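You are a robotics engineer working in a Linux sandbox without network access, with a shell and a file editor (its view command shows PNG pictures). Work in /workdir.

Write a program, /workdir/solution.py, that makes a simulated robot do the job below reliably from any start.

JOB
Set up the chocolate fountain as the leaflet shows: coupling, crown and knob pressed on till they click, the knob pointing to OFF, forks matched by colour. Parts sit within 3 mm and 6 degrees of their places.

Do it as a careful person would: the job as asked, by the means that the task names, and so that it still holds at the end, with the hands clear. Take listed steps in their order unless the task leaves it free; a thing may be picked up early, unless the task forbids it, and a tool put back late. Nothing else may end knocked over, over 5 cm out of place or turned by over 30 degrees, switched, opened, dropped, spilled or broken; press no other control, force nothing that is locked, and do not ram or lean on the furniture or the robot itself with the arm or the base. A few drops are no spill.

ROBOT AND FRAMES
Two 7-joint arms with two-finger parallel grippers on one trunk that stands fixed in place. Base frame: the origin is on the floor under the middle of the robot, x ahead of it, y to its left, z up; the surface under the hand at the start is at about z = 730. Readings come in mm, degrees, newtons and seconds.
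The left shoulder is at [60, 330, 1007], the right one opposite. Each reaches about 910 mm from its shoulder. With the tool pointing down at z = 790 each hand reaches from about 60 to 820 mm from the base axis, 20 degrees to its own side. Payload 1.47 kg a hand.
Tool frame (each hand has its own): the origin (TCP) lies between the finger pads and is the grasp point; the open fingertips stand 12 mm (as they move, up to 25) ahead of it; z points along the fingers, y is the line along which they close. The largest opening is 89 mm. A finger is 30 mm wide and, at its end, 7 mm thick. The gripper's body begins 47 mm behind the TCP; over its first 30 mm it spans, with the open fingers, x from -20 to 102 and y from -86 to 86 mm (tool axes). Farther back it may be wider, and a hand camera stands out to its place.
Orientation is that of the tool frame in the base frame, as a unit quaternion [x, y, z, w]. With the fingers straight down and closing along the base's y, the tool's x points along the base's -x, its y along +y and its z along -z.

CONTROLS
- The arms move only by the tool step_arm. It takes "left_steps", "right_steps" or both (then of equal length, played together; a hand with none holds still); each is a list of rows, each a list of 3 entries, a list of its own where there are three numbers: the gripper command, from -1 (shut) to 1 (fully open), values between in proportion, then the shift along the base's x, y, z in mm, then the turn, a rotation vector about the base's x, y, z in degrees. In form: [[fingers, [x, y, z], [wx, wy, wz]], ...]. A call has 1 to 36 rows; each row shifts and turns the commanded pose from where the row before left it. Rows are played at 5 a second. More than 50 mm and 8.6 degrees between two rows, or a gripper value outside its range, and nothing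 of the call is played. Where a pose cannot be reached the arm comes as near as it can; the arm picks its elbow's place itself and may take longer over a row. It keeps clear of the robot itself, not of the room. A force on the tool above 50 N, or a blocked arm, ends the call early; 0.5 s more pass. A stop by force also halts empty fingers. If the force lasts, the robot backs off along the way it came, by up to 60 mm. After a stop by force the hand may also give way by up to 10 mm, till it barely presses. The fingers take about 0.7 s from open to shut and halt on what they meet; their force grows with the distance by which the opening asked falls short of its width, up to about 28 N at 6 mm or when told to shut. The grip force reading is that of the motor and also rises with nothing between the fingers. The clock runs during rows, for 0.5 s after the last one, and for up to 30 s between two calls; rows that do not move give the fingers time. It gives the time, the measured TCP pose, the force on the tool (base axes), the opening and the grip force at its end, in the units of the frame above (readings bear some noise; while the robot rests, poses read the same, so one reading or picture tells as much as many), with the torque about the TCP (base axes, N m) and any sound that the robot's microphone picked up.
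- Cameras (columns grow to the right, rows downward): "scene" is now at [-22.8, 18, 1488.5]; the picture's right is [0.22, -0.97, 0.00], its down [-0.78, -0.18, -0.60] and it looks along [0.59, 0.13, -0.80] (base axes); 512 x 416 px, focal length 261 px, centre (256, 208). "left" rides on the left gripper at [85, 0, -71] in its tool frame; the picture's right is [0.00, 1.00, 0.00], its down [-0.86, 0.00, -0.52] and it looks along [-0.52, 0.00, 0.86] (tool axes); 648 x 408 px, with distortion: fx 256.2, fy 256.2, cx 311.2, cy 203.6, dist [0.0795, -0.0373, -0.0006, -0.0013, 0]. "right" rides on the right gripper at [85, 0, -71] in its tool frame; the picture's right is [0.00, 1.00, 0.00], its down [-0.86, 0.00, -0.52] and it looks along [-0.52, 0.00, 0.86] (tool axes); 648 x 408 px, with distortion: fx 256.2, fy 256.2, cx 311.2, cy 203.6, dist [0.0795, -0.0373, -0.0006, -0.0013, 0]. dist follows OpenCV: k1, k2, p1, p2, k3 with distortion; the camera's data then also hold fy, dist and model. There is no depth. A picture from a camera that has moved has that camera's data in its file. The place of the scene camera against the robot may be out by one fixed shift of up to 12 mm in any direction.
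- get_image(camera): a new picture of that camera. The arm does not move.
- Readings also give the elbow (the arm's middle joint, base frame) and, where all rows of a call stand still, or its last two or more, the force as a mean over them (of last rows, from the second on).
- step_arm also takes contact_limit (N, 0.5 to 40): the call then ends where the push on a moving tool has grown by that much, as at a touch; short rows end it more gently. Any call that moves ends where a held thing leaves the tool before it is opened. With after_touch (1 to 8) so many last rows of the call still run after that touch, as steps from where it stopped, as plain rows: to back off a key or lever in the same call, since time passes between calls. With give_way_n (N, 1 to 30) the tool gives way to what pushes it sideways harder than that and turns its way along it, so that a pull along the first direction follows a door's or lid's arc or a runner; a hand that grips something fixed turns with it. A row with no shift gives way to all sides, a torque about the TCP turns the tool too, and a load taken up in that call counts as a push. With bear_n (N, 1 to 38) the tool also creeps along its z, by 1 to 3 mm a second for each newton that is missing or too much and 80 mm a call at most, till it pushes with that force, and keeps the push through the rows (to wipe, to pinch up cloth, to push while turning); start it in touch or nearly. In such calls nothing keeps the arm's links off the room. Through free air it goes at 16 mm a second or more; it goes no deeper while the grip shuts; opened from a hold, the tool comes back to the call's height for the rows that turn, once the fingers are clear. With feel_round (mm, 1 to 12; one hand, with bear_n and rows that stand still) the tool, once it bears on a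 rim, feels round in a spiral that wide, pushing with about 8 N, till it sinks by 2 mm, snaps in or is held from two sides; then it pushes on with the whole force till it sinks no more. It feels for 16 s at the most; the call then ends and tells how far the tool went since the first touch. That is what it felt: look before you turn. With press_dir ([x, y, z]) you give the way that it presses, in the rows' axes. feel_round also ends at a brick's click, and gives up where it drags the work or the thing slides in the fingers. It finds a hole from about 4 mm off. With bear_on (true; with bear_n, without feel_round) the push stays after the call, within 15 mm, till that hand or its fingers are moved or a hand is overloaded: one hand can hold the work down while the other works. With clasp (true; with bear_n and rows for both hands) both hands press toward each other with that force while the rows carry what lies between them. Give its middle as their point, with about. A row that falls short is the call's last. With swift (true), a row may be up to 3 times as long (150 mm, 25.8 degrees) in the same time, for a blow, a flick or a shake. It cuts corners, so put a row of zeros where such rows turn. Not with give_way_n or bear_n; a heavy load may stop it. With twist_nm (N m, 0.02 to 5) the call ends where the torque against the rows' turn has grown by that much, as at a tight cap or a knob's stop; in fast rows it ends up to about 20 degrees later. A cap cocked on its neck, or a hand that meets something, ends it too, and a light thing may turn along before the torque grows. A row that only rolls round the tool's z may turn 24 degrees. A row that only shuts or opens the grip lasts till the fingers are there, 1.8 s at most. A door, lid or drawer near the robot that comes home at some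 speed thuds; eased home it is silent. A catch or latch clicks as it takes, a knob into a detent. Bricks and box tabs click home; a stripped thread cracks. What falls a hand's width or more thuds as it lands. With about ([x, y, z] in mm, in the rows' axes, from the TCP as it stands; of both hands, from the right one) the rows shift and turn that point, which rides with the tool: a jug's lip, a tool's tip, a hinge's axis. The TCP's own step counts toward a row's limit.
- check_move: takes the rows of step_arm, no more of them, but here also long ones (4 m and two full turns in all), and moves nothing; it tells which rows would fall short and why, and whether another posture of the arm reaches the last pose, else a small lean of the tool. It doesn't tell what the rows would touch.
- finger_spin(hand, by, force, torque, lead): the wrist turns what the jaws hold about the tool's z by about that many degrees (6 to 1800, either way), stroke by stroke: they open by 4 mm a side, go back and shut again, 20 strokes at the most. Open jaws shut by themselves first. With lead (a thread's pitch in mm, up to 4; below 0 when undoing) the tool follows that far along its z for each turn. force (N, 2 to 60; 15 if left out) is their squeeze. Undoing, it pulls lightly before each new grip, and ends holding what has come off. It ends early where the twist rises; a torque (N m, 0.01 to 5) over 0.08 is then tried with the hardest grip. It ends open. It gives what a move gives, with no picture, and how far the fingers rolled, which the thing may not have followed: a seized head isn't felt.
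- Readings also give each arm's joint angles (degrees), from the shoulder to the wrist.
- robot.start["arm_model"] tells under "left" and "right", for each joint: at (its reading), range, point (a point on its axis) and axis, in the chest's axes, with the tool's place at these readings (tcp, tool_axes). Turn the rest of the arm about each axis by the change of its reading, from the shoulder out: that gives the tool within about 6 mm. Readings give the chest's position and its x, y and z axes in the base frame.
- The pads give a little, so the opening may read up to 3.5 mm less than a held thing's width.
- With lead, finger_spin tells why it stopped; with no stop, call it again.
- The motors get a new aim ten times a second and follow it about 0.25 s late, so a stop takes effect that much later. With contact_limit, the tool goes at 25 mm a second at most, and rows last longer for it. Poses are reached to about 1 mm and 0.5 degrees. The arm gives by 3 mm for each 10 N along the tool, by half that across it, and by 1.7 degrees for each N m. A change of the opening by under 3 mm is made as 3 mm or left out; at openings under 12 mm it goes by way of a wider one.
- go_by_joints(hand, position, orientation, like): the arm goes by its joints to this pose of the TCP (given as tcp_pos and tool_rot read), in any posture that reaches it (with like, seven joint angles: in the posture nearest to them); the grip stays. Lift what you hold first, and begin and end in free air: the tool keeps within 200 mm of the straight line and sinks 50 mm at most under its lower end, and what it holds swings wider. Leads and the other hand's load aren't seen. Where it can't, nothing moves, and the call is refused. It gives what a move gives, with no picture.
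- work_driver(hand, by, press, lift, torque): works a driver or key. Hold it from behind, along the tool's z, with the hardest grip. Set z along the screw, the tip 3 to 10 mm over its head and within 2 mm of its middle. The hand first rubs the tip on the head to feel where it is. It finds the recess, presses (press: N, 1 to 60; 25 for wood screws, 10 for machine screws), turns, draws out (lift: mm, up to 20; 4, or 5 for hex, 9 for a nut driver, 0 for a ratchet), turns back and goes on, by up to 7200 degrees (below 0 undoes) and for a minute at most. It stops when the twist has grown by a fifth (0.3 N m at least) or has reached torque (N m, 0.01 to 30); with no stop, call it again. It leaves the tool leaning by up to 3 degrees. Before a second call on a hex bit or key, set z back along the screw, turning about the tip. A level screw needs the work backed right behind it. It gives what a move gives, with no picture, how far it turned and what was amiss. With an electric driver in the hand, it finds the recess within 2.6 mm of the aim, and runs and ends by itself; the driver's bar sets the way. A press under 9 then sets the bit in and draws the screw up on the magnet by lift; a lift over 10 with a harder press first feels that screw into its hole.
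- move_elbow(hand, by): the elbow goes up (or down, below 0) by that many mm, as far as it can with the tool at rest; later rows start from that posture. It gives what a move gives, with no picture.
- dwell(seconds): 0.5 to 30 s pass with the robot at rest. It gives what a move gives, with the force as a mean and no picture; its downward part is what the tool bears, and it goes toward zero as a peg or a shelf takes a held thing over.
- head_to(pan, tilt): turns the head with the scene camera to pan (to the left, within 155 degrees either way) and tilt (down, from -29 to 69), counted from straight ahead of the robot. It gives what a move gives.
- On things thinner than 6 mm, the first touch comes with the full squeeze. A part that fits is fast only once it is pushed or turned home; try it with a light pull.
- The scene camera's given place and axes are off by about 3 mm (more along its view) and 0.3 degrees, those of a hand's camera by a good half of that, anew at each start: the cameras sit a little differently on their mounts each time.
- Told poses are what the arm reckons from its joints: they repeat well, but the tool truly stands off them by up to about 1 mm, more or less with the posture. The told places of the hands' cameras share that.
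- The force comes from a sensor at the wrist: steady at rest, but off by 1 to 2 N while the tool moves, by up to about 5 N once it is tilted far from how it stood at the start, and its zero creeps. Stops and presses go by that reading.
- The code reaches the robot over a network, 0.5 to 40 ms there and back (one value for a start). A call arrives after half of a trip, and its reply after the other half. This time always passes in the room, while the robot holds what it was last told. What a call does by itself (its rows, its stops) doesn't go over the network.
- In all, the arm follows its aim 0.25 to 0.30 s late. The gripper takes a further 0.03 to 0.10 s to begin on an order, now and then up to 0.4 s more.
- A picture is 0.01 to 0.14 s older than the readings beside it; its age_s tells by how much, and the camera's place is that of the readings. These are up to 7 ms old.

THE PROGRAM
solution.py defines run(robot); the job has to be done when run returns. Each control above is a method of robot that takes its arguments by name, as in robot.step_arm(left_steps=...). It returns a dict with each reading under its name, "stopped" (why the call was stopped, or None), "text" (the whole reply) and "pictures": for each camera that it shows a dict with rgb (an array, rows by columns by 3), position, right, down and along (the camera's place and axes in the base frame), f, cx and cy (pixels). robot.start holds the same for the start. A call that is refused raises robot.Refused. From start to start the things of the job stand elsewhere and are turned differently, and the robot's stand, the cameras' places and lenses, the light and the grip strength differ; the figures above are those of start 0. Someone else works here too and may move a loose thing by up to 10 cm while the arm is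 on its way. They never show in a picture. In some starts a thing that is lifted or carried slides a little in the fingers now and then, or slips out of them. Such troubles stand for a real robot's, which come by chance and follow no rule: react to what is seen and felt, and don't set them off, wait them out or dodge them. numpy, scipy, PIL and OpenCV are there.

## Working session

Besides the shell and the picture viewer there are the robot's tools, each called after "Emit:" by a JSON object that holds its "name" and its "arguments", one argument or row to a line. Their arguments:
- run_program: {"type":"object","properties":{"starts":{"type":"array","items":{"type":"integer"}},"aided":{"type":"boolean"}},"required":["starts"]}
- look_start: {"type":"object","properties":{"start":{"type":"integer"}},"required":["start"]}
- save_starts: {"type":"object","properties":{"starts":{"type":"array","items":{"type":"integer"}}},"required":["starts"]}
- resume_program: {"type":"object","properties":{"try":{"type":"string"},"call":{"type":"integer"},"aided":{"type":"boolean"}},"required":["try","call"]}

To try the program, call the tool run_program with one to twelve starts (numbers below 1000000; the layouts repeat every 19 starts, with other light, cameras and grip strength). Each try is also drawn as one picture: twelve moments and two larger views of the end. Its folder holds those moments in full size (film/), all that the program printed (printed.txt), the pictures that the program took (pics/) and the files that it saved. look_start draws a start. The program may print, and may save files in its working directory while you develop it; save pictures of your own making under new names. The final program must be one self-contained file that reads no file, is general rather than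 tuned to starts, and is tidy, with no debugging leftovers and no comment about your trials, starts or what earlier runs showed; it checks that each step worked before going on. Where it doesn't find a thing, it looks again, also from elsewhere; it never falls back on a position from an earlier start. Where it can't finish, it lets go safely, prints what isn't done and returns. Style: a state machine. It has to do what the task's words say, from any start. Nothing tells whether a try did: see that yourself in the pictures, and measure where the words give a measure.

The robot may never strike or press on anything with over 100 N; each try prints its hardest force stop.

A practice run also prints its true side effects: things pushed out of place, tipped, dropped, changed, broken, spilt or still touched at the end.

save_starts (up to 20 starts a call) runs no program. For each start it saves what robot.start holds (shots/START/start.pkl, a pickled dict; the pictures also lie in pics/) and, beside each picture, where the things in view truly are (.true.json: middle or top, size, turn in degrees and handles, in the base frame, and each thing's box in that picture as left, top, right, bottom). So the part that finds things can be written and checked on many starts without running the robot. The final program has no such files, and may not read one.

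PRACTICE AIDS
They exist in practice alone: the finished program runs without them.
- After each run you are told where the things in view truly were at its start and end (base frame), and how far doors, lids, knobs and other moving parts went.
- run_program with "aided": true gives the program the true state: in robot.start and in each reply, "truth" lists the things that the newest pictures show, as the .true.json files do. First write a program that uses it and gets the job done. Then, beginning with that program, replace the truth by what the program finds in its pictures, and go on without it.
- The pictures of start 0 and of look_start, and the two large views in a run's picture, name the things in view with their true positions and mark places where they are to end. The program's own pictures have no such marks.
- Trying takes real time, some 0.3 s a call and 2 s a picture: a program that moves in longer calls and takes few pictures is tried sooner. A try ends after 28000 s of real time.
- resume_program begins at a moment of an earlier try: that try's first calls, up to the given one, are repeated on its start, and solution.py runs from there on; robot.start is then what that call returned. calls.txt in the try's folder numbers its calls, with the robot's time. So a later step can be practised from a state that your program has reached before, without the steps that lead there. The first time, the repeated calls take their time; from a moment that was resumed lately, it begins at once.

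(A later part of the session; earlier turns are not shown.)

```bash
cd /workdir && cat src/b_vision.py
```

```text
# ---------------------------------------------------------------- pictures

CAMERA = np.array([85.0, 0.0, -71.0])


def fingertip(opening):
    """How far the fingertips stand ahead of the TCP; the fingers swing on 55 mm links."""
    return np.sqrt(55 ** 2 - (opening / 2 - 9) ** 2) - 30


def corners(x, y, z):
    return np.array(np.meshgrid(x, y, z), float).reshape(3, -1).T


@dataclass
class Calibration:
    """A hand camera's offset from its mount (camera axes) and how warm it shows wood."""
    shift: np.ndarray = field(default_factory=lambda: np.zeros(3))
    warmth: float = 0.6


class Picture:
    """A hand camera's picture, freed of lens distortion."""

    BINS = 8

    def __init__(self, data, tool, opening, calibration):
        self.tool, self.opening, self.calibration = tool, opening, calibration
        self.focal = np.array([data["f"], data.get("fy", data["f"])])
        self.centre = np.array([data["cx"], data["cy"]])
        axes = np.array([data["right"], data["down"], data["along"]], float).T
        self.camera = Pose(tool(CAMERA) + axes @ calibration.shift, axes)
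        self.eye = self.camera.p
        self.lens = np.array([[self.focal[0], 0, self.centre[0]], [0, self.focal[1], self.centre[1]], [0, 0, 1]])
        self.size = np.array(data["rgb"].shape[1::-1])
        u, v = cv2.initUndistortRectifyMap(self.lens, np.array(data.get("dist", [0] * 5), float), None, self.lens,
                                           tuple(self.size), cv2.CV_32FC1)
        self.valid = np.pad(((u > 2) & (v > 2) & (u < self.size[0] - 3) & (v < self.size[1] - 16))[2:-2, 2:-2], 2)
        sharp = cv2.remap(data["rgb"], u, v, cv2.INTER_CUBIC, borderMode=cv2.BORDER_REPLICATE)
        self.rgb = cv2.GaussianBlur(sharp.astype(np.float32), (0, 0), 0.6)

    def project(self, points):
        q = self.camera.local(points)
        return q[..., :2] / np.maximum(q[..., 2:], 1) * self.focal + self.centre

    def ray(self, pixels):
        flat = (np.asarray(pixels, float) - self.centre) / self.focal
        return unit(np.concatenate([flat, np.ones_like(flat[..., :1])], -1) @ self.camera.R.T)

    def on_level(self, pixels, height):
        ray = self.ray(pixels)
        return self.eye + ray * (height - self.eye[2]) / np.minimum(ray[..., 2:], -1e-3)

    def cells(self, pixels):
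        return tuple(np.clip(pixels[..., k] + 0.5, 0, int(self.size[k]) - 1).astype(int) for k in (1, 0))

    def at(self, layer, pixels):
        return layer[self.cells(pixels)]

    def share(self, colour, pixels):
        return self.at(self.colours[colour], pixels).astype(np.float32)

    @cached_property
    def fingers(self):
        """The pixels that the camera's own fingers cover."""
        mask = np.zeros(self.valid.shape, np.uint8)
        gap, tip = self.opening / 2, fingertip(self.opening)
        solids = [corners([-15, 16], [gap, gap + 7.5], [tip - 42, tip - 1]),
                  corners([-10, 9], [gap + 2, gap + 13], [tip - 45, tip - 7]),
                  np.vstack([corners([-16, 18], [gap + 4, gap + 14], [tip - 55, tip - 41]),
                             corners([-16, 16], [0.7 * gap + 5, 0.6 * gap + 48], [tip - 75, tip - 74])])]
        for solid in solids:
            for side in (1, -1):
                hull = cv2.convexHull(self.project(self.tool(solid * [1, side, 1])).astype(np.int32))
                cv2.fillConvexPoly(mask, hull, 1)
        return cv2.dilate(mask, np.ones((3, 3))) > 0

    def shows(self, points, others=()):
        """For each point, whether it is in the picture and behind neither a finger nor another thing."""
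        pixels = self.project(points)
        between = np.abs(self.tool.local(points)[..., 1]) < self.opening / 2 - 0.5
        seen = self.at(self.valid, pixels) & (between | ~self.at(self.fingers, pixels))
        for shape, pose in others:
            seen[seen] = ~shape.hides(pose.local(points[seen]), pose.local(self.eye))
        return seen

    @property
    def chroma(self):
        """Warmth (red against blue) and greenness (green against the other two) of each pixel."""
        r, g, b = np.log(cv2.GaussianBlur(self.rgb, (0, 0), 0.7) + 4).transpose(2, 0, 1)
        return r - b, g - (r + b) / 2

    @cached_property
    def colours(self):
        """For each colour, how well each pixel matches it, from 0 to 1."""
        warm, green = self.chroma
        warm = warm - (self.calibration.warmth - 0.55)
        wood = ramp(warm, 0.22, 0.40) * ramp(green, -0.25, -0.12) * ramp(green, 0.36, 0.24)
        light = self.rgb.mean(2) + 4
        light = light / np.percentile(light[wood > 0.5], 70) if (wood > 0.5).sum() > 500 else light / 110
        plain = (1 - wood) * ramp(np.abs(green), 0.3, 0.15) * ramp(warm, -0.5, -0.3)
        red = ramp(green, -0.2, -0.35) * ramp(warm, 0.2, 0.4)
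        layers = dict(wood=wood, light=light, steel=plain, white=plain * ramp(light, 0.5, 0.9),
                      black=np.maximum(plain * ramp(light, 0.8, 0.45), ramp(light, 0.3, 0.15)),
                      red=red, blue=ramp(warm, -0.55, -0.8), any=1 - wood,
                      yellow=ramp(green, 0.25, 0.4) * ramp(warm, 0.6, 0.9),
                      green=ramp(green, 0.25, 0.4) * ramp(warm, 0.4, 0.1))
        return {colour: layer.astype(np.float16) for colour, layer in layers.items()}

    @cached_property
    def edge_layers(self):
        """For each of BINS directions, how clear an edge across it lies within a pixel or so, from 0 to 255."""
        level = cv2.GaussianBlur(self.rgb.mean(2), (0, 0), 1.5) + 20
        du, dv = (cv2.Sobel(self.rgb, -1, *order, scale=1 / 8) / level[..., None] for order in ((1, 0), (0, 1)))
        a, b = (du * du - dv * dv).mean(2), 2 * (du * dv).mean(2)
        energy = np.hypot(a, b) + 1e-9
        layers = []
        for angle in np.arange(self.BINS) * 2 * np.pi / self.BINS:
            aligned = np.maximum((a * np.cos(angle) + b * np.sin(angle)) / energy, 0) ** 2
            layer = np.round(255 * aligned * clarity(np.sqrt(energy))).astype(np.uint8)
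            layers.append(cv2.dilate(layer, cv2.getStructuringElement(cv2.MORPH_CROSS, (3, 3))))
        return np.dstack(layers)

    def bins(self, directions):
        """The edge layer that belongs to each normal."""
        return np.round(np.arctan2(directions[..., 1], directions[..., 0]) / np.pi * self.BINS).astype(int) % self.BINS

    def new_edges(self, others):
        """The edge layers without the edges of the fingers and of known things."""
        known = np.zeros(self.edge_layers.shape, np.uint8)
        for shape, pose in others:
            _, pixels, normals, _ = self.outline(shape, pose)
            for near in (-1, 0, 1):
                known[(*self.cells(pixels), (self.bins(normals) + near) % self.BINS)] = 1
        return self.edge_layers * (1 - cv2.dilate(known, np.ones((5, 5)))) * (self.valid & ~self.fingers)[..., None]

    def nearest_edges(self, pixels, normals, span):
        """Offset along each normal to the likeliest edge within span pixels, and its clarity."""
        steps = np.arange(-span - 1, span + 1.1, 0.5)
        along = normals[:, ::-1] * [1, -1]
        grid = (pixels[:, None, None] + steps[:, None] * normals[:, None, None]
                + np.array([-1, 0, 1])[:, None, None] * along[:, None, None]).astype(np.float32)
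        flat = grid.reshape(-1, len(steps), 2)
        strip = cv2.remap(self.rgb, flat[..., 0], flat[..., 1], cv2.INTER_LINEAR, borderMode=cv2.BORDER_REPLICATE)
        strip = strip.reshape(len(pixels), 3, len(steps), 3).mean(1)
        slope = np.sqrt(((strip[:, 2:] - strip[:, :-2]) ** 2).mean(2))
        before, here, after = slope[:, :-2], slope[:, 1:-1], slope[:, 2:]
        clear = clarity(here / (strip[:, 2:-2].mean(2) + 20)) * ((here > before) & (here >= after))
        offsets = steps[2:-2] + 0.25 * (before - after) / np.minimum(before - 2 * here + after, -1e-6)
        chosen = np.arange(len(pixels)), (clear * np.sqrt(here) * np.exp(-(steps[2:-2] / span) ** 2)).argmax(1)
        return np.clip(offsets[chosen], -span, span), clear[chosen]

    def outline(self, shape, pose, others=()):
        """The visible edge points of a posed shape, their pixels, picture normals and weights."""
        eye = pose.local(self.eye)
        points, tangents, weights = shape.edges(eye)
        seen = self.shows(pose(points), others)
        seen[seen] = ~shape.hides(points[seen], eye)
        points, tangents = pose(points[seen]), tangents[seen] @ pose.R.T
        pixels = self.project(points)
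        normals = unit(self.project(points + 0.1 * tangents) - pixels)[:, ::-1] * [1, -1]
        return points, pixels, normals, weights[seen]


def ramp(x, zero, one):
    return np.clip((x - zero) / (one - zero), 0, 1)


def clarity(contrast):
    return contrast ** 2 / (contrast ** 2 + 0.045 ** 2)


def calibrate(pictures):
    """Finds where a camera truly sits from the outline of its open fingers, and its colour cast."""
    gap = pictures[0].opening / 2 + 0.5
    rims = [([11, gap, 11.1], [-11, gap, 11.1], 10), ([-14.9, gap, 7], [-14.9, gap, -20], 14),
            ([16, gap + 3.5, 10], [16, gap + 6.5, 10], 4), ([16, gap + 6.9, 10], [16, gap + 6.9, -2], 8)]
    points, tangents, _ = joined([line(np.multiply(a, [1, side, 1]), np.multiply(b, [1, side, 1]), count)
                                  for a, b, count in rims for side in (1, -1)])
    first = pictures[0]
    pixels = first.project(first.tool(points))
    normals = unit(first.project(first.tool(points + tangents)) - pixels)[:, ::-1] * [1, -1]
    inside = first.project(first.tool(np.outer(np.sign(points[:, 1]), [0, gap + 2, 0]) + [3, 0, 0]))
    normals *= np.sign(((pixels - inside) * normals).sum(1))[:, None]
    light = np.max([picture.rgb @ np.float32([1, 0, -0.7]) for picture in pictures], axis=0)
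    slopes = [cv2.Sobel(light, -1, *order, scale=1 / 8) for order in ((1, 0), (0, 1))]
    shift = np.zeros(3)
    for spread, blur in (([6, 6, 11], 1.5), ([1, 1, 2], 0.5), ([0.2, 0.2, 0.4], 0.5)):
        shifts = shift + corners(*(np.linspace(-s, s, 17) for s in spread))
        seen = first.project(first.tool(points) - (shifts @ first.camera.R.T)[:, None]).astype(np.float32)
        rise = sum(cv2.remap(cv2.GaussianBlur(slope, (0, 0), blur), seen[..., 0], seen[..., 1], cv2.INTER_CUBIC)
                   * normals[:, k] for k, slope in enumerate(slopes))
        shift = shifts[np.sqrt(np.maximum(rise, 0)).mean(1).argmax()]
    warm, green = np.concatenate([np.array(picture.chroma)[:, picture.valid] for picture in pictures], axis=1)
    return Calibration(shift, np.percentile(warm[(warm > 0.35) & (green > 0) & (green < 0.2)], 30))


# ---------------------------------------------------------------- fitting shapes to pictures

FREE = (20, 20, 20, 25, 25, 0.01)
STANDING = (20, 20, 0.5, 0.1, 0.1, 10)
GRIPPED, SLID = (3, 0.3, 0.4, 0.5, 1.5, 0.01), (3, 0.3, 3, 0.5, 5, 0.01)
COARSE, FINE = (6, 5, 4, 3, 2, 1.5, 1.5), (3, 2, 1.5, 1.5)


def best(*matches):
    """Of pairs of a rating and a pose, the best rated."""
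    return max(matches, key=lambda match: match[0], default=(0, None))


def fit(shape, pose, pictures, slack, spans=COARSE, others=(), axes=None, expected=None, level=None):
    """Moves a shape till its edges lie on those in the pictures.

    slack tells how far it is likely to lie from the expected pose: three shifts and three
    turns, along the given axes (its own if left out). With a level, it rests on that level.
    """
    expected = expected or pose
    axes = np.kron(np.eye(2), expected.R if axes is None else axes)
    stiffness = axes @ np.diag(np.r_[slack[:3], np.radians(slack[3:])] ** -2.0) @ axes.T
    for span in spans:
        pivot = pose(shape.middle)
        rows, gaps, trust = [], [], []
        for picture in pictures:
            points, pixels, normals, weights = picture.outline(shape, pose, others)
            if len(points) < 8:
                continue
            offsets, clear = picture.nearest_edges(pixels, normals, span)
            gain = np.stack([((picture.project(points + 0.1 * step) - pixels) * normals).sum(1) * 10
                             for step in np.eye(3)], axis=1)
            rows.append(np.hstack([gain, np.cross(points - pivot, gain)]))
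            gaps.append(offsets)
            trust.append(weights * clear * min(1.0, 60 / weights.sum()))
        if not rows:
            break
        if level is not None:
            foot = pose(shape.lowest(pose.R))
            rows.append([np.r_[UP, np.cross(foot - pivot, UP)] / 4])
            gaps.append([(level - foot[2]) / 4])
            trust.append([30.0])
        rows, gaps, trust = np.vstack(rows), np.concatenate(gaps), np.concatenate(trust)
        back = np.r_[expected(shape.middle) - pivot, Rotation.from_matrix(expected.R @ pose.R.T).as_rotvec()]
        step = np.zeros(6)
        for scale in (span, span / 2, span / 3):
            weighted = rows.T * trust / (1 + ((gaps - rows @ step) / scale) ** 2)
            step = np.linalg.solve(weighted @ rows + stiffness, weighted @ gaps + stiffness @ back)
        pose = pose.turned(Rotation.from_rotvec(step[3:]).as_matrix(), pivot).shifted(step[:3])
    return pose


def edge_support(shape, pose, pictures, others=()):
    """The share of a shape's visible edges that the pictures show, from 0 to 1."""
    found, total = 0.0, 6.0
    for picture in pictures:
        _, pixels, normals, weights = picture.outline(shape, pose, others)
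        if len(pixels):
            offsets, clear = picture.nearest_edges(pixels, normals, 1.5)
            found += weights @ (clear * np.exp(-(offsets / 1.2) ** 2))
            total += weights.sum()
    return found / total


def colour_support(shape, pose, colour, pictures, others=()):
    """The share of a shape's visible surface that has its colour; steel mirrors the table at its sides."""
    found, total = 0.0, 1.0
    points, normals = shape.skin
    for picture in pictures:
        eye = pose.local(picture.eye)
        facing = (normals * unit(eye - points)).sum(1)
        if colour == "steel":
            facing *= normals @ pose.R[2] > 0.5
        seen = (facing > 0.2) & picture.shows(pose(points), others) & ~shape.hides(points, eye)
        found += facing[seen] @ picture.share(colour, picture.project(pose(points[seen])))
        total += facing[seen].sum()
    return found / total


def surround_support(shape, pose, pictures, others=()):
    """The share of wood in a band round a shape's outline, where no known thing covers the table."""
    found, total = 6.0, 8.0
    for picture in pictures:
        pixels = picture.project(pose(shape.rims[0]))
        directions = unit(np.c_[np.cos(np.arange(24) * np.pi / 12), np.sin(np.arange(24) * np.pi / 12)])
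        band = pixels[(pixels @ directions.T).argmax(0)] + 4 * directions
        seen = picture.shows(picture.on_level(band, TABLE + BOARD_HEIGHT + 2), others)
        found += picture.share("wood", band)[seen].sum()
        total += seen.sum()
    return found / total


def fruit_share(pose, pictures):
    """How much of what a cup holds is red."""
    points = pose(corners(np.linspace(-13, 13, 6), np.linspace(-13, 13, 6), [35]))
    red = [picture.share("red", picture.project(points))[picture.shows(points)] for picture in pictures]
    return np.concatenate(red).sum() / max(sum(map(len, red)), 1)


def showing_top(pose, pictures):
    """Those pictures in which a part's top faces the camera."""
    return [picture for picture in pictures if angle_between(pose.axis, picture.eye - pose.p) < 72]


def along_mark(shape, pose, pictures):
    """The knob's pose, turned about its axis till its x runs along the red mark; None if no mark shows."""
    top = corners(*[np.arange(-13, 13.1, 0.5)] * 2, [shape.height])
    top = top[np.hypot(top[:, 0], top[:, 1]) < 12.5]
    red, pictures = np.zeros(len(top)), showing_top(pose, pictures)
    for picture in pictures:
        pixels = picture.project(pose(top)).astype(np.float32)[None]
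        r, g, _ = cv2.remap(picture.rgb, pixels[..., 0], pixels[..., 1], cv2.INTER_LINEAR)[0].T
        share = (r - g) / (r + 10)
        red += (share - np.median(share)) / len(pictures)
    if red.max() < 0.2:
        return None
    weights = np.maximum(red - 0.4 * red.max(), 0)
    middle = weights @ top[:, :2] / weights.sum()
    spread = top[:, :2] - middle
    along = np.linalg.eigh(spread.T * weights @ spread)[1][:, 1]
    return pose @ Pose(R=yaw(heading(along * np.sign(along @ middle))))


def in_fingers(shape, pose, picture):
    """The pose of a held shape; it is taken to have slid down only if that fits clearly better."""
    axes = yaw(heading(picture.tool.R[:, 1]) - 90)
    fits = [(1.17, fit(shape, pose, [picture], GRIPPED, axes=axes))]
    fits += [(1 - by / 150, fit(shape, pose.shifted(-UP * by), [picture], SLID, axes=axes)) for by in (0, 4, 9)]
    return best(*((bonus * edge_support(shape, found, [picture]), found) for bonus, found in fits))[1]


def likeness(part, pose, pictures, others=()):
    """How much the pictures look like the part at this pose, from 0 to 1."""
    rating = edge_support(part.shape, pose, pictures, others)
    rating *= np.sqrt(colour_support(part.shape, pose, part.colour, pictures, others))
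    if part.shape is CUP and (fruit_share(pose, pictures) > 0.3) != (part.name == "raspberries"):
        rating *= 0.3
    if part.name == "knob" and not along_mark(part.shape, pose, pictures):
        rating *= 0.5 if showing_top(pose, pictures) else 0.85
    return rating * (0.85 if pose.tilt > 150 else 1)


# ---------------------------------------------------------------- searching

GRID = 4.0


def sweep(shape, R, places, picture):
    """For each place, the share of the shape's edges that the picture shows if it stands there."""
    ratings = np.zeros(len(places))
    cells = np.round(places[:, :2] / max(80, shape.reach)) @ [1000, 1]
    for cell in np.unique(cells):
        members = np.flatnonzero(cells == cell)
        pose = Pose(places[members].mean(0), R)
        points, _, normals, weights = picture.outline(shape, pose)
        every = max(len(points) // 80, 1)
        points, normals, weights = points[::every], normals[::every], weights[::every]
        pixels = picture.project(points + (places[members] - pose.p)[:, None])
        found = picture.edge_layers[(*picture.cells(pixels), picture.bins(normals))]
        ratings[members] = found @ weights / (weights.sum() + 8) / 255
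    return ratings


def peaks(ratings, places, apart, count):
    """Indices of the best rated places that lie some way from each other."""
    ratings, found = ratings.copy(), []
    while len(found) < count and len(ratings) and ratings.max() > 0:
        found.append(ratings.argmax())
        ratings[np.linalg.norm(places - places[found[-1]], axis=1) < apart] = 0
    return found


def places_in_view(picture, step, height, area):
    low, high = area
    places = corners(np.arange(low[0], high[0], step), np.arange(low[1], high[1], step), [height])
    return places[picture.at(picture.valid & ~picture.fingers, picture.project(places))]


def find_base(pictures):
    """The base's pose, from pairs of coloured rings that lie as far apart as two of its tubes."""
    guesses = []
    for picture in pictures:
        rings = []
        for colour in ("red", "yellow", "green", "blue"):
            mask = (picture.colours[colour] > 0.5) & picture.valid & ~picture.fingers
            _, _, stats, centres = cv2.connectedComponentsWithStats(mask.astype(np.uint8))
            large = [k for k in np.argsort(-stats[:, 4])[1:5] if stats[k, 4] > 25]
            rings += [picture.on_level(centres[k], TABLE + 68)[:2] for k in large]
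        for k, a in enumerate(rings):
            for b in rings[:k]:
                for c, d in ((np.array(c), np.array(d)) for c in TUBES for d in TUBES):
                    if np.linalg.norm(c - d) > 100 and abs(np.linalg.norm(a - b) - np.linalg.norm(c - d)) < 8:
                        R = yaw(heading(a - b) - heading(c - d))
                        pose = Pose(np.r_[(a + b) / 2 - R[:2, :2] @ (c + d) / 2, TABLE], R)
                        guesses.append((sweep(BASE, R, pose.p[None], picture)[0], pose))
    poses = [fit(BASE, pose, pictures, STANDING) for _, pose in sorted(guesses, key=lambda g: -g[0])[:5]]
    return best(*((edge_support(BASE, pose, pictures), pose) for pose in poses))


def find_board(shape, pictures, area):
    """A board's pose: its outline, with wood inside that is darker than the wood outside."""
    half = shape.members[0][0].half
    border = np.vstack([corners([-1, 1], np.linspace(-0.8, 0.8, 6), [0]), corners(np.linspace(-0.8, 0.8, 6), [-1, 1], [0])])
    outward = np.trunc(border)
    guesses = []
    for picture in pictures:
        places, darker = places_in_view(picture, 4, TABLE, area), 0.0
        for point, out in zip(border * half + UP * BOARD_HEIGHT, outward):
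            inner, outer = (picture.project(places + point + out * by) for by in (-7, 14))
            darker += (picture.share("light", outer) > 1.15 * picture.share("light", inner)) * picture.share("wood", inner)
        places = places[darker > 0.45 * len(border)]
        if len(places):
            ratings = sweep(shape, np.eye(3), places, picture)
            guesses += [Pose(places[k]) for k in peaks(ratings, places, 30, 2)]
    poses = [fit(shape, pose, pictures, STANDING) for pose in guesses]
    return sorted(((edge_support(shape, pose, pictures), pose) for pose in poses), key=lambda g: -g[0])


def plan_view(pictures, layer, places):
    """The mean of a colour layer over the pictures that show each place, and whether any does."""
    total, views = 0.0, 0.0
    for picture in pictures:
        pixels = picture.project(places)
        seen = picture.at(picture.valid & ~picture.fingers, pixels)
        total, views = total + seen * picture.share(layer, pixels), views + seen
    return total / np.maximum(views, 1), views > 0


def box_sum(layer, radius):
    return cv2.boxFilter(layer.astype(np.float32), -1, (2 * int(radius / GRID) + 1,) * 2, normalize=False)


def resting_poses(shape, tops, cells):
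    """The ways in which a shape can rest over these cells of a map of levels: rows of cell, level and axis."""
    points = shape.rims[0][::max(len(shape.rims[0]) // 70, 1)] - shape.middle
    margin = int(shape.reach / GRID) + 2
    tops = np.pad(tops, margin, mode="edge").astype(np.float32)
    steps = np.array([tops.shape[1], 1])
    tilts = sorted({*range(0, 181, 15), *np.round(shape.lying_tilts)})
    rows = []
    for azimuth in range(0, 360, 15):
        turns, levels = [yaw(azimuth) @ pitch(tilt) for tilt in tilts], []
        for R in turns:
            under = np.vstack([points, shape.lowest(R) - shape.middle]) @ R.T
            reached = ((cells + margin) @ steps)[:, None] + np.round(under[:, :2] / GRID).astype(int) @ steps
            levels.append((tops.ravel()[reached] - under[:, 2].astype(np.float32)).max(1))
        levels = np.pad(levels, ((1, 1), (0, 0)), mode="reflect")
        steady = levels[1:-1] <= np.minimum(levels[:-2], levels[2:]) + 0.02 * shape.reach + 0.5
        steady[[0, -1]] = azimuth == 0
        rows += [np.c_[cells[where], level[where], np.tile(R[:, 2], (where.sum(), 1))].astype(np.float32)
                 for R, level, where in zip(turns, levels[1:-1], steady)]
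    return np.vstack(rows)


class Finder:
    """Rates many rough poses of a part at once, each given as a row of its middle and its axis."""

    def __init__(self, part, pictures, others):
        self.part, self.pictures = part, pictures
        self.edges = [picture.new_edges(others) for picture in pictures]

    def rate(self, poses, blur):
        """For each pose, by how much the pictures show its edges more than by chance, and its colour."""
        shape, count = self.part.shape, Lathe.EDGE_POINTS
        found, coloured, views = np.zeros((3, len(poses)))
        for picture, edges in zip(self.pictures, self.edges):
            seen = np.flatnonzero(picture.shows(poses[:, :3]))
            if not len(seen):
                continue
            pixels_wide = blur * picture.focal[0] / np.median(np.linalg.norm(poses[seen, :3] - picture.eye, axis=1))
            near, chance = cv2.GaussianBlur(edges, (0, 0), pixels_wide), cv2.blur(edges, (int(4 * pixels_wide + 11) | 1,) * 2)
            telling = near.astype(np.int16) - chance
            for batch in np.array_split(seen, len(seen) // 2000 + 1):
                middles, axes = poses[batch, :3], poses[batch, 3:]
                toward = unit(picture.eye - middles)
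                across = unit(np.cross(axes, toward))
                polar = np.degrees(np.arccos(np.clip((axes * toward).sum(1), -1, 1)))
                frames = np.dstack([np.cross(across, axes), across, axes, middles - picture.eye])
                q = (picture.lens @ picture.camera.R.T @ frames).astype(np.float32) @ shape.looks[np.round(polar / 5).astype(int)]
                rim, along, face = np.split((q[:, :2] / q[:, 2:]).transpose(0, 2, 1), [count, 2 * count], axis=1)
                bins = (picture.bins(along - rim) + picture.BINS // 2) % picture.BINS
                found[batch] += telling[(*picture.cells(rim), bins)].mean(1)
                coloured[batch] += picture.share(self.part.colour, face).mean(1)
            views[seen] += 1
        return found / (views + 0.5) * np.sqrt(coloured / np.maximum(views, 1))

    def likeliest(self, poses, count):
        """The likeliest few poses that come of these rough ones when they are shaken about."""
        shape, shake = self.part.shape, np.random.default_rng(0)
        lever = np.repeat([1, shape.reach / 2], 3)
        ratings = self.rate(poses, 1.2 + shape.reach / 40)
        top = np.argsort(-ratings)[:4000]
        poses = poses[top][peaks(ratings[top], poses[top] * lever, 6 + shape.reach / 8, 100)]
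        for spread in (1.0, 0.6, 0.35) if len(poses) else []:
            tries = poses[:, None] + spread * shake.normal(size=(len(poses), 80, 6)) * [2, 2, 2, 0.08, 0.08, 0.08]
            tries[..., 3:] = unit(tries[..., 3:])
            tries[:, 0] = poses
            ratings = self.rate(tries.reshape(-1, 6), spread * (0.8 + shape.reach / 80)).reshape(len(poses), -1)
            poses, ratings = tries[range(len(poses)), ratings.argmax(1)], ratings.max(1)
        guesses = []
        for k in peaks(ratings, poses * lever, 8 + shape.reach / 4, count) if len(poses) else []:
            R = turn_onto(UP, poses[k, 3:])
            guesses.append(Pose(poses[k, :3] - R @ shape.middle, R))
        return guesses


def settle(part, guess, pictures, others, levels):
    """The best rated pose near a guess; one that stands flat or rests on one of the levels is preferred."""
    shape, middle = part.shape, guess(part.shape.middle)
    fits = [(1.0, fit(shape, guess, pictures, FREE, others=others))]
    flat = turn_onto(guess.axis, UP * np.sign(guess.axis[2])) @ guess.R
    for level in levels:
        resting, standing = shape.resting(middle, guess.R, level), shape.resting(middle, flat, level)
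        if abs(resting(shape.middle) - middle)[2] < 8:
            fits.append((1.06, fit(shape, resting, pictures, FREE, others=others, level=level)))
        if abs(standing(shape.middle) - middle)[2] < 12 and abs(guess.axis[2]) > 0.9:
            fits.append((1.12, fit(shape, standing, pictures, STANDING, others=others)))
    return best(*((bonus / 1.06 * likeness(part, pose, pictures, others), pose) for bonus, pose in fits))
```

```bash
cd /workdir && cat src/e_plan.py && cat dev/hooks.py
```

```text
# ---------------------------------------------------------------- planning grasps

PLAY = 12.0                      # how much wider than a part the fingers open round it
HOVER = 25.0                     # how far over the mouth of its seat a part is brought
AZIMUTHS = np.arange(0, 360, 15)


@dataclass
class Grasp:
    tool: Pose                   # in the part's frame
    width: float
    cost: float
    short: float = 0.0           # how far above its place the part has to be let go


@dataclass
class Plan:
    arm: Arm
    grasp: Grasp
    goal: Pose
    cost: float
    relay: bool = False          # whether the goal is only a place to take the part anew from


def pad_cover(tool, width, low, high, doubt):
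    """How many mm of the part's axis, between two levels, lie well within the pads if it is off by the doubt."""
    axis = corners([-doubt, doubt], [0], np.arange(low + 0.5, high)).reshape(2, -1, 3)
    x, _, z = np.moveaxis(tool.local(axis), -1, 0)
    over = np.abs(np.dstack([x, z - fingertip(width) + 18.5])) - [11, 14.5]
    inside = 4 - np.linalg.norm(np.maximum(over, 0), axis=-1) - np.minimum(over.max(-1), 0)
    return np.clip(inside / 4, 0, 1).sum(1).min()


def pad_corners(R, width):
    """The centres of the fingertips' rounded corners, from the TCP."""
    return corners([-11, 11], [0], [fingertip(width) - 4]) @ R.T


def upright_tools(low, high, width):
    """Tool poses from above, with the pads as well centred on the band as they can be."""
    for lean in (-20, -10, 0, 10, 20, 30, 37, 45, 52):
        R = tool_axes(0, lean)
        ends, offsets = pad_corners(R, width), np.arange(-24, 24, 1.5)
        for bottom in np.arange(low - 6, high - 5, max((high - low) / 6, 1.5)):
            tools = [Pose([x, 0, bottom + 4 - ends[:, 2].min()], R) for x in offsets]
            covers = np.array([pad_cover(tool, width, low, high, 2.5) for tool in tools])
            k = np.argmax(covers - 1e-3 * np.abs(offsets + ends[:, 0].mean()))
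            yield tools[k], lean, covers[k], 0.0


def sideways_tools(low, high, width):
    """Tool poses from the side, with the fingertips past the axis but short of the far side."""
    for lean in (-60, -50, 50, 55, 60, 70, 80, 95, 110, 125, 135):
        R = tool_axes(0, lean)
        ends, side = pad_corners(R, width), np.sign(lean)
        for bottom in np.arange(low - 6, high - 5, max((high - low) / 4, 2.4)):
            for past in np.arange(min(width / 2 - 2.2, 15), 2, -max(width / 8, 2.5))[:3]:
                tool = Pose([side * (past - 4 - (side * ends[:, 0]).max()), 0, bottom + 4 - ends[:, 2].min()], R)
                yield tool, lean, pad_cover(tool, width, low, high, 1), max(0.0, 2 - bottom)


@cache
def grasps_for(part, lying):
    """The ways to hold a part between the pads, the firmest first; the closing line is across its axis."""
    grasps, itself = [], [(part.shape, Pose())]
    for low, high, width in part.bands:
        for tool, lean, cover, short in (sideways_tools if lying else upright_tools)(low, high, width):
            gaps = [clearance(*placed_balls([tool], rows), itself, -np.inf)[0]
                    for rows in (finger_balls(width + 2), finger_balls(width + PLAY), BODY)]
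            if cover >= 2 and gaps[0] > 0.3 and gaps[1] > 0.8 and gaps[2] > 4:
                awkward = min(((lean - 28) / 25) ** 2, 7) + short / 4
                grasps.append(Grasp(tool, width, 12 / cover + awkward, short))
    return sorted(grasps, key=lambda grasp: grasp.cost)


def way_out(tool):
    """The direction nearest to straight up in which open fingers leave a part."""
    return unit(UP - tool.R[:, 1] * tool.R[2, 1])


def stay_costs(arm, tools, openings, rise, things):
    """For each pose, what it costs to come down to it from this far up and to work the fingers there."""
    costs = arm.strain(tools)
    costs = np.maximum(costs, arm.strain([tool.shifted(UP * rise) for tool in tools]))
    fingers = np.vstack([finger_balls(opening) for opening in openings])
    for height in (0, 15, 40, 75):
        left = np.flatnonzero(np.isfinite(costs))
        if len(left):
            poses = [tools[k].shifted(way_out(tools[k]) * height) for k in left]
            near, far = clearance(*placed_balls(poses, fingers), things), clearance(*arm.body_balls(poses), things)
            cost = 1.5 * ramp(near, 6, 1) ** 2 + 2 * ramp(far, 25, 4) ** 2
            costs[left] += np.where((near > 1) & (far > 4), cost, np.inf)
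    return costs


def best_plan(arms, part, pose, goals, things, rise, most_short, limit=30.0):
    """The cheapest way to take a part from a pose to one of the goals, or None; the first arm is preferred."""
    lying, standing = pose.tilt > 60, goals[0].tilt < 45
    top = heading(pose.R[2]) + 180 if pose.tilt > 3 else 0
    spins = [Pose(R=yaw(top + a)) for a in AZIMUTHS]
    found = Plan(None, None, None, limit)
    for grasp in grasps_for(part, lying):
        if grasp.cost >= found.cost:
            break
        short = grasp.short * standing
        if short > most_short or standing and grasp.tool.axis[2] > -0.1:
            continue
        openings = (grasp.width, grasp.width + PLAY)
        holds = [hold for hold in (spin @ grasp.tool for spin in spins) if not lying or abs((pose @ hold).R[2, 1]) < 0.55]
        holds = [hold for hold in holds if (pose @ hold).axis[2] < -0.3]
        for rank, arm in enumerate(arms if holds else []):
            picks = rank + stay_costs(arm, [pose @ hold for hold in holds], openings, 90, things)
            picks += [(pose @ hold).R[2, 1] ** 2 * (12 if lying else 2) for hold in holds]
            usable = [k for k in np.argsort(picks) if grasp.cost + picks[k] < found.cost]
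            pairs = [(k, goal) for k in usable[:24 // len(goals) + 2] for goal in goals]
            if pairs:
                tools = [goal.shifted(UP * short) @ holds[k] for k, goal in pairs]
                costs = grasp.cost + stay_costs(arm, tools, openings, rise, things)
                costs += [picks[k] + degrees_apart(pose @ holds[k], tool) / 200 + 12 * tool.R[2, 1] ** 2
                          for (k, _), tool in zip(pairs, tools)]
                if costs.min() < found.cost:
                    k, goal = pairs[costs.argmin()]
                    found = Plan(arm, Grasp(holds[k], grasp.width, grasp.cost, short), goal, costs.min())
    return found if found.arm else None


def relay_plan(arms, part, goals, table):
    """The cheapest way to put a part down so that it can then be taken to one of the goals, or None."""
    things, shape, plans = table.obstacles(part), part.shape, []
    stands = [[np.eye(3)]] if shape.height < 6 * shape.radius else []
    lies = [[yaw(a) @ pitch(shape.lying_tilts[0]) for a in range(0, 360, 45)]] if part.pose.tilt > 60 else []
    for spot in table.free_spots(part):
        for turns in stands + lies:
            for rest in (shape.resting(spot, R, spot[2]) for R in turns):
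                second = best_plan(arms, part, rest, goals, things, part.travel + 40, part.most_short, 13)
                first = second and best_plan(arms, part, part.pose, [rest @ Pose(R=yaw(a)) for a in AZIMUTHS], things, 60, 6)
                if first:
                    plans.append(Plan(first.arm, first.grasp, first.goal, first.cost + second.cost, relay=True))
            if plans:
                return min(plans, key=lambda plan: plan.cost)
    return None


def in_the_way(arms, part, goals, table):
    """The nearest loose part that keeps the hand from taking this one to its place, or None."""
    loose = [other for other in table.parts if other.pose and other is not part and not (other.placed or other.host)]
    fixed = [thing for thing in table.obstacles(part) if all(thing[1] is not other.pose for other in loose)]
    plan = best_plan(arms, part, part.pose, goals, fixed, part.travel + 40, part.most_short)
    for other in sorted(loose, key=lambda other: np.linalg.norm(other.pose.p - part.pose.p)) if plan else []:
        tools, width = [pose @ plan.grasp.tool for pose in (part.pose, plan.goal)], plan.grasp.width
        if np.isinf(stay_costs(plan.arm, tools, (width, width + PLAY), 0, [(other.shape, other.pose)])).any():
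            return other
    return None


def press_plan(arms, at_hand, part, things):
    """The arm and the pose in which the fingertips just touch a part's top."""
    level, opening = part.press
    options = []
    for lean in (0, 15, 30, 45):
        for azimuth in AZIMUTHS:
            R = tool_axes(azimuth, lean)
            ends = pad_corners(R, opening)
            lowest = ends[ends[:, 2].argmin()] if lean else ends.mean(0)
            options.append((lean, Pose(part.pose(UP * level) + UP * 4 - lowest, R)))
    plans = [(cost + lean / 10 + 3 * (arm is not at_hand), arm, tool) for arm in arms
             for cost, (lean, tool) in zip(stay_costs(arm, [tool for _, tool in options], [opening], 60, things), options)]
    cost, arm, tool = min(plans, key=lambda plan: plan[0])
    if not np.isfinite(cost):
        raise OutOfReach("its top can't be reached")
    return arm, tool




# ================================================================ DEV HOOKS (not part of the final program)
import pickle as _pk, time as _tm, traceback as _tb
np.set_printoptions(suppress=True, precision=1, linewidth=200)
_D = dict(n=0, job=None, truth=None, t0=_tm.time(), state='')
_NAME={'knob':'control knob','coupling':'drive coupling','basin':'fountain basin','auger':'fountain auger','tower':'fountain tower','crown':'fountain crown','raspberries':'cup of raspberries','marshmallows':'cup of marshmallows'}
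_LOG = open('log.txt', 'w')
_print = print
def _log(*a): _print(*a, file=_LOG, flush=True)
def print(*a): _log('>>>', *a); _print(*a, flush=True)
class _Spy:
    def __init__(s, r): s._r = r; s.start = r.start; s.Refused = r.Refused; s.time = 0; s.calls = 0
    def __getattr__(s, name):
        f = getattr(s._r, name)
        def call(**k):
            s.calls += 1
            try: rep = f(**k)
            except s._r.Refused as e: _log('   REFUSED', name, e); raise
            if name == 'get_image': _D['truth'] = rep.get('truth'); return rep
            s.time = rep.get('time', s.time)
            ex = [l for l in rep['text'].split('\n') if not l.startswith(('left_','right_','time','chest','head','left joints','right joints','stops so far','hardest'))]
            h = k.get('hand') or ('left' if 'left_steps' in k else 'right')
            opts = {a: b for a, b in k.items() if 'steps' not in a and a not in ('hand','position','orientation','like')}
            if h + '_tcp_pos' in rep:
                line = f"   #{s.calls} {s.time:.0f}s {name[:4]} {h[0]} {opts or ''} p{np.array(rep[h+'_tcp_pos'])} F{np.array(rep[h+'_wrist_force'])} o{rep[h+'_opening']} j{np.round(rep[h+'_joint angles']).astype(int).tolist()} {[e.replace('the force on the tool changed by as much as was asked; the commanded pose now lies on the row','TOUCH@').split('@')[0][:150] for e in ex] or ''}"
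                if ex or opts: _log(line)
                _D['moves'].write(line + '\n'); _D['moves'].flush()
            else: _log('   ', name, rep['text'][:300])
            return rep
        return call
_shot = Arm.shot
def _shot2(self):
    sh = _shot(self); j = _D['job']; _D['n'] += 1
    d = dict(sh[0]); d['rgb'] = cv2.imencode('.png', d['rgb'])[1]
    _pk.dump(dict(data=d, tool=(sh[1].p, sh[1].R), opening=sh[2], cal=(self.calibration.shift, self.calibration.warmth), side=self.side, truth=_D['truth'],
                  base=j.table.base and (j.table.base.p, j.table.base.R), boards=[(p.p, p.R) for _, p in j.table.boards], held=j.held and (j.held.p, j.held.R), goal=j.goal and (j.goal.p, j.goal.R),
                  parts=[(p.name, p.pose and (p.pose.p, p.pose.R), p.placed, p.seat) for p in j.table.parts], part=j.part and j.part.name),
             open(f"p{_D['n']:03d}_{(j.part.name if j.part else 'end').replace(' ','')[:6]}_{_D['state']}.pkl", 'wb'))
    return sh
Arm.shot = _shot2
def _err(part, pose):
    if pose is None: return 'None'
    c = pose(part.shape.middle); o = f'{c} t{pose.tilt:.1f}'
    T = [t for t in _D['truth'] or [] if t['name'] == _NAME.get(part.name, 'fondue fork' if 'fork' in part.name else part.name)]
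    if T:
        t = min(T, key=lambda t: np.linalg.norm(c - t['centre'])); o += f" err{c - t['centre']} tt{t['tilt']}"
    return o
def _berr(b):
    T = [t for t in _D['truth'] or [] if t['name'] == 'fountain base']
    return f'base{b.p} {heading(b.R[:,0]):.1f}' + (f" err{(b(BASE.middle)-T[0]['centre'])[:2]}" if T else '')
def _snapshot(j, state):
    e = lambda p: p and (p.p, p.R); t = j.table; pl = j.plan
    return dict(state=state, base=e(t.base), boards=[e(p) for _, p in t.boards], top=np.packbits(t.top), part=t.parts.index(j.part), arm=j.arm and j.arm.side,
                parts=[(e(p.pose), p.placed, p.seat, p.host and t.parts.index(p.host), p.ghosts) for p in t.parts],
                plan=pl and (pl.arm.side, e(pl.grasp.tool), pl.grasp.width, pl.grasp.short, e(pl.goal), pl.cost, pl.relay), poses={k: e(getattr(j, k)) for k in ('held', 'goal', 'origin')},
                plain={k: v for k, v in vars(j).items() if isinstance(v, (bool, int, float, np.ndarray, np.bool_)) or k == 'last_seen'},
                arms=[(a.calibration.shift, a.calibration.warmth, a.asked, [e(p) for p in a.shunned], a.posture, a.opening) for a in j.arms])
def _restore(j, d):
    P = lambda x: x and Pose(*x); t = j.table; arm = {a.side: a for a in j.arms}
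    t.base = P(d['base']); t.boards = [(s, P(b)) for s, b in zip((FORK_BOARD, TIER_BOARD), d['boards'])]; t.top = np.unpackbits(d['top'])[:t.top.size].reshape(t.top.shape) > 0
    for p, (pose, placed, seat, host, ghosts) in zip(t.parts, d['parts']): p.pose, p.placed, p.seat, p.host, p.ghosts = P(pose), placed, seat, host and t.parts[host], ghosts
    j.part = t.parts[d['part']]; j.arm = arm.get(d['arm']); vars(j).update(d['plain']); vars(j).update({k: P(v) for k, v in d['poses'].items()}); pl = d['plan']
    j.plan = pl and Plan(arm[pl[0]], Grasp(P(pl[1]), pl[2], 0, pl[3]), P(pl[4]), pl[5], pl[6])
    for a, (sh, w, asked, shun, q, o) in zip(j.arms, d['arms']): a.calibration, a.asked, a.shunned = Calibration(sh, w), asked, [P(x) for x in shun]
    return State[d['state'].upper()]
def _wrap(name):
    f = getattr(Job, name)
    def g(self, *a, **k):
        part = self.part
        if name in [s.name.lower() for s in State]:
            _D['state'] = name
            _pk.dump(_snapshot(self, name), open(f"s{_D['spy'].calls:03d}_{name}.pkl", 'wb'))
            _log(f"{name.upper()} {part and part.name} [#{_D['spy'].calls} p{_D['n']} {_D['spy'].time:.0f}s real {_tm.time()-_D['t0']:.0f}s]")
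        goal, clicked = self.goal, self.clicked
        r = f(self, *a, **k)
        if name == 'survey':
            _log('  ', _berr(self.table.base), [p.p[:2] for _, p in self.table.boards], [a.calibration for a in self.arms])
            _log('  ', '; '.join(f'{p.name} {p.pose(p.shape.middle).round().astype(int)} t{p.pose.tilt:.0f}' if p.pose else p.name + ' NONE' for p in self.table.parts if not p.placed))
        if name == 'search': _log('  ', _err(part, part.pose))
        if name == 'find' and r is State.PICK:
            pl = self.plan; a, b = part.pose @ pl.grasp.tool, pl.goal @ pl.grasp.tool
            _log('  ', _err(part, part.pose), f'plan {pl.arm.side} c{pl.cost:.1f} lean{np.degrees(np.arcsin(pl.grasp.tool.R[2,0])):.0f} az{heading(a.R[:,0]):.0f}>{heading(b.R[:,0]):.0f} short{pl.grasp.short:.1f}' + ('' if self.goal else f' RELAY to {pl.goal.p} t{pl.goal.tilt:.0f}'))
        if name == 'pick' and self.held: _log('  ', _err(part, part.pose), 'open', self.arm.opening, 'held', self.held(part.shape.middle), self.held.axis * 57.3)
        if name == 'take_aim': _log('   aim held', self.held(part.shape.middle), self.held.axis * 57.3, _err(part, self.arm.pose @ self.held), _berr(self.table.base))
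        if name == 'height_left': _log(f'   left {r:.1f}')
        if name == 'check':
            T = _D['truth'] or []; b = self.table.base
            _log('   goal', _err(part, b @ goal), 'clicked', clicked, r, [(t['foot_top_z'], t['yaw']) for t in T if t['name'] == _NAME.get(part.name, part.name)])
        return r
    setattr(Job, name, g)
for _n in [s.name.lower() for s in State if s is not State.DONE] + ['take_aim', 'height_left']: _wrap(_n)
def _logged(name):
    f = getattr(Table, name)
    def g(self, part, *a):
        t0 = _tm.time(); r = f(self, part, *a)
        if name != 'search' or _D['state'] != 'survey' or r[0] < .4: _log(f'   {name} {part.name} {r[0]:.2f}', _err(part, r[1]), f'{_tm.time()-t0:.0f}s')
        return r
    setattr(Table, name, g)
_logged('search'); _logged('recognise')
_on_seat = Table.on_seat
def _on_seat2(self, part, goal, picture):
    r = _on_seat(self, part, goal, picture)
    _log(f'   on_seat {r[0]:.2f} off{r[1](part.shape.middle) - goal(part.shape.middle)} t{r[1].tilt:.1f}')
    return r
Table.on_seat = _on_seat2
# fault injection: the fingers open for a moment somewhere on the way
_DROP = 0.0
_RESUME = ''
_play = Arm.play
def _play2(self, rows, **o):
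    j = _D['job']
    if _DROP and j and j.held and not o and _D['state'] in ('pick', 'carry') and self.asked == 0:
        left = _D['drops'].get(j.part.name, 1e9)
        if left < len(rows):
            del _D['drops'][j.part.name]
            if left: _play(self, rows[:left])
            _log(f'   INJECTED DROP of {j.part.name} at {(self.pose @ j.held).p}')
            self.asked = min(j.plan.grasp.width + 8, 89); _play(self, [(s * .5, w * .5) for s, w in rows[left:left + 2]] + [STILL]); self.grip(0)
            self.reply['stopped'] = 'injected drop'
            return False
        if left < 1e8: _D['drops'][j.part.name] -= len(rows)
    return _play(self, rows, **o)
Arm.play = _play2
_carry, _seat = Job.carry, Job.seat
def _carry2(self):
    if _DROP and self.part.name == 'knob' and _D.pop('askew', None): _D['goal'] = self.goal; self.goal = self.goal @ Pose(R=yaw(_D['by'])); _log('   INJECTED ASKEW', _D['by'])
    return _carry(self)
def _seat2(self):
    try: return _seat(self)
    finally: self.goal = _D.pop('goal', self.goal)
Job.carry, Job.seat = _carry2, _seat2
def run(robot):
    _rng = np.random.default_rng(int(abs(robot.start['left_tcp_pos'][0] * 1000 + robot.start['right_tcp_pos'][1] * 10)))
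    _D['drops'] = {p.name: int(_rng.integers(2, 32)) for p in parts_of_leaflet() if _rng.random() < _DROP}
    _D['askew'], _D['by'] = 'knob' not in _D['drops'], _rng.choice([-7, -5, 5, 7])
    _log('drops', _D['drops'])
    _D['moves'] = open('moves.txt', 'w'); _D['spy'] = spy = _Spy(robot)
    if _RESUME:
        folder, name, _D['stop'] = (_RESUME + ':').split(':')[:3]; now = spy.start; spy.start = _pk.load(open(f'/workdir/runs/{folder}/first.pkl', 'rb'))
    _pk.dump({k: v for k, v in spy.start.items() if k != 'pictures'}, open('first.pkl', 'wb'))
    _D['job'] = job = Job(spy)
    if _RESUME:
        d = _pk.load(open(f'/workdir/runs/{folder}/{name}.pkl', 'rb')); first = _restore(job, d); spy.calls = int(name[1:4])
        for a in job.arms: a.reply = now if 'left_tcp_pos' in now else robot.dwell(seconds=.5)
        def once(): del job.survey; return first
        job.survey = once
        if _D['stop']:
            nxt = job.next_part
            job.next_part = lambda: State.DONE if job.part.name.startswith(_D['stop']) and job.part.placed else nxt()
    try: job.run()
    except Exception: print(_tb.format_exc()[-700:])
    print(f"END robot {spy.time:.0f}s real {_tm.time()-_D['t0']:.0f}s calls {spy.calls} pics {_D['n']}")
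```

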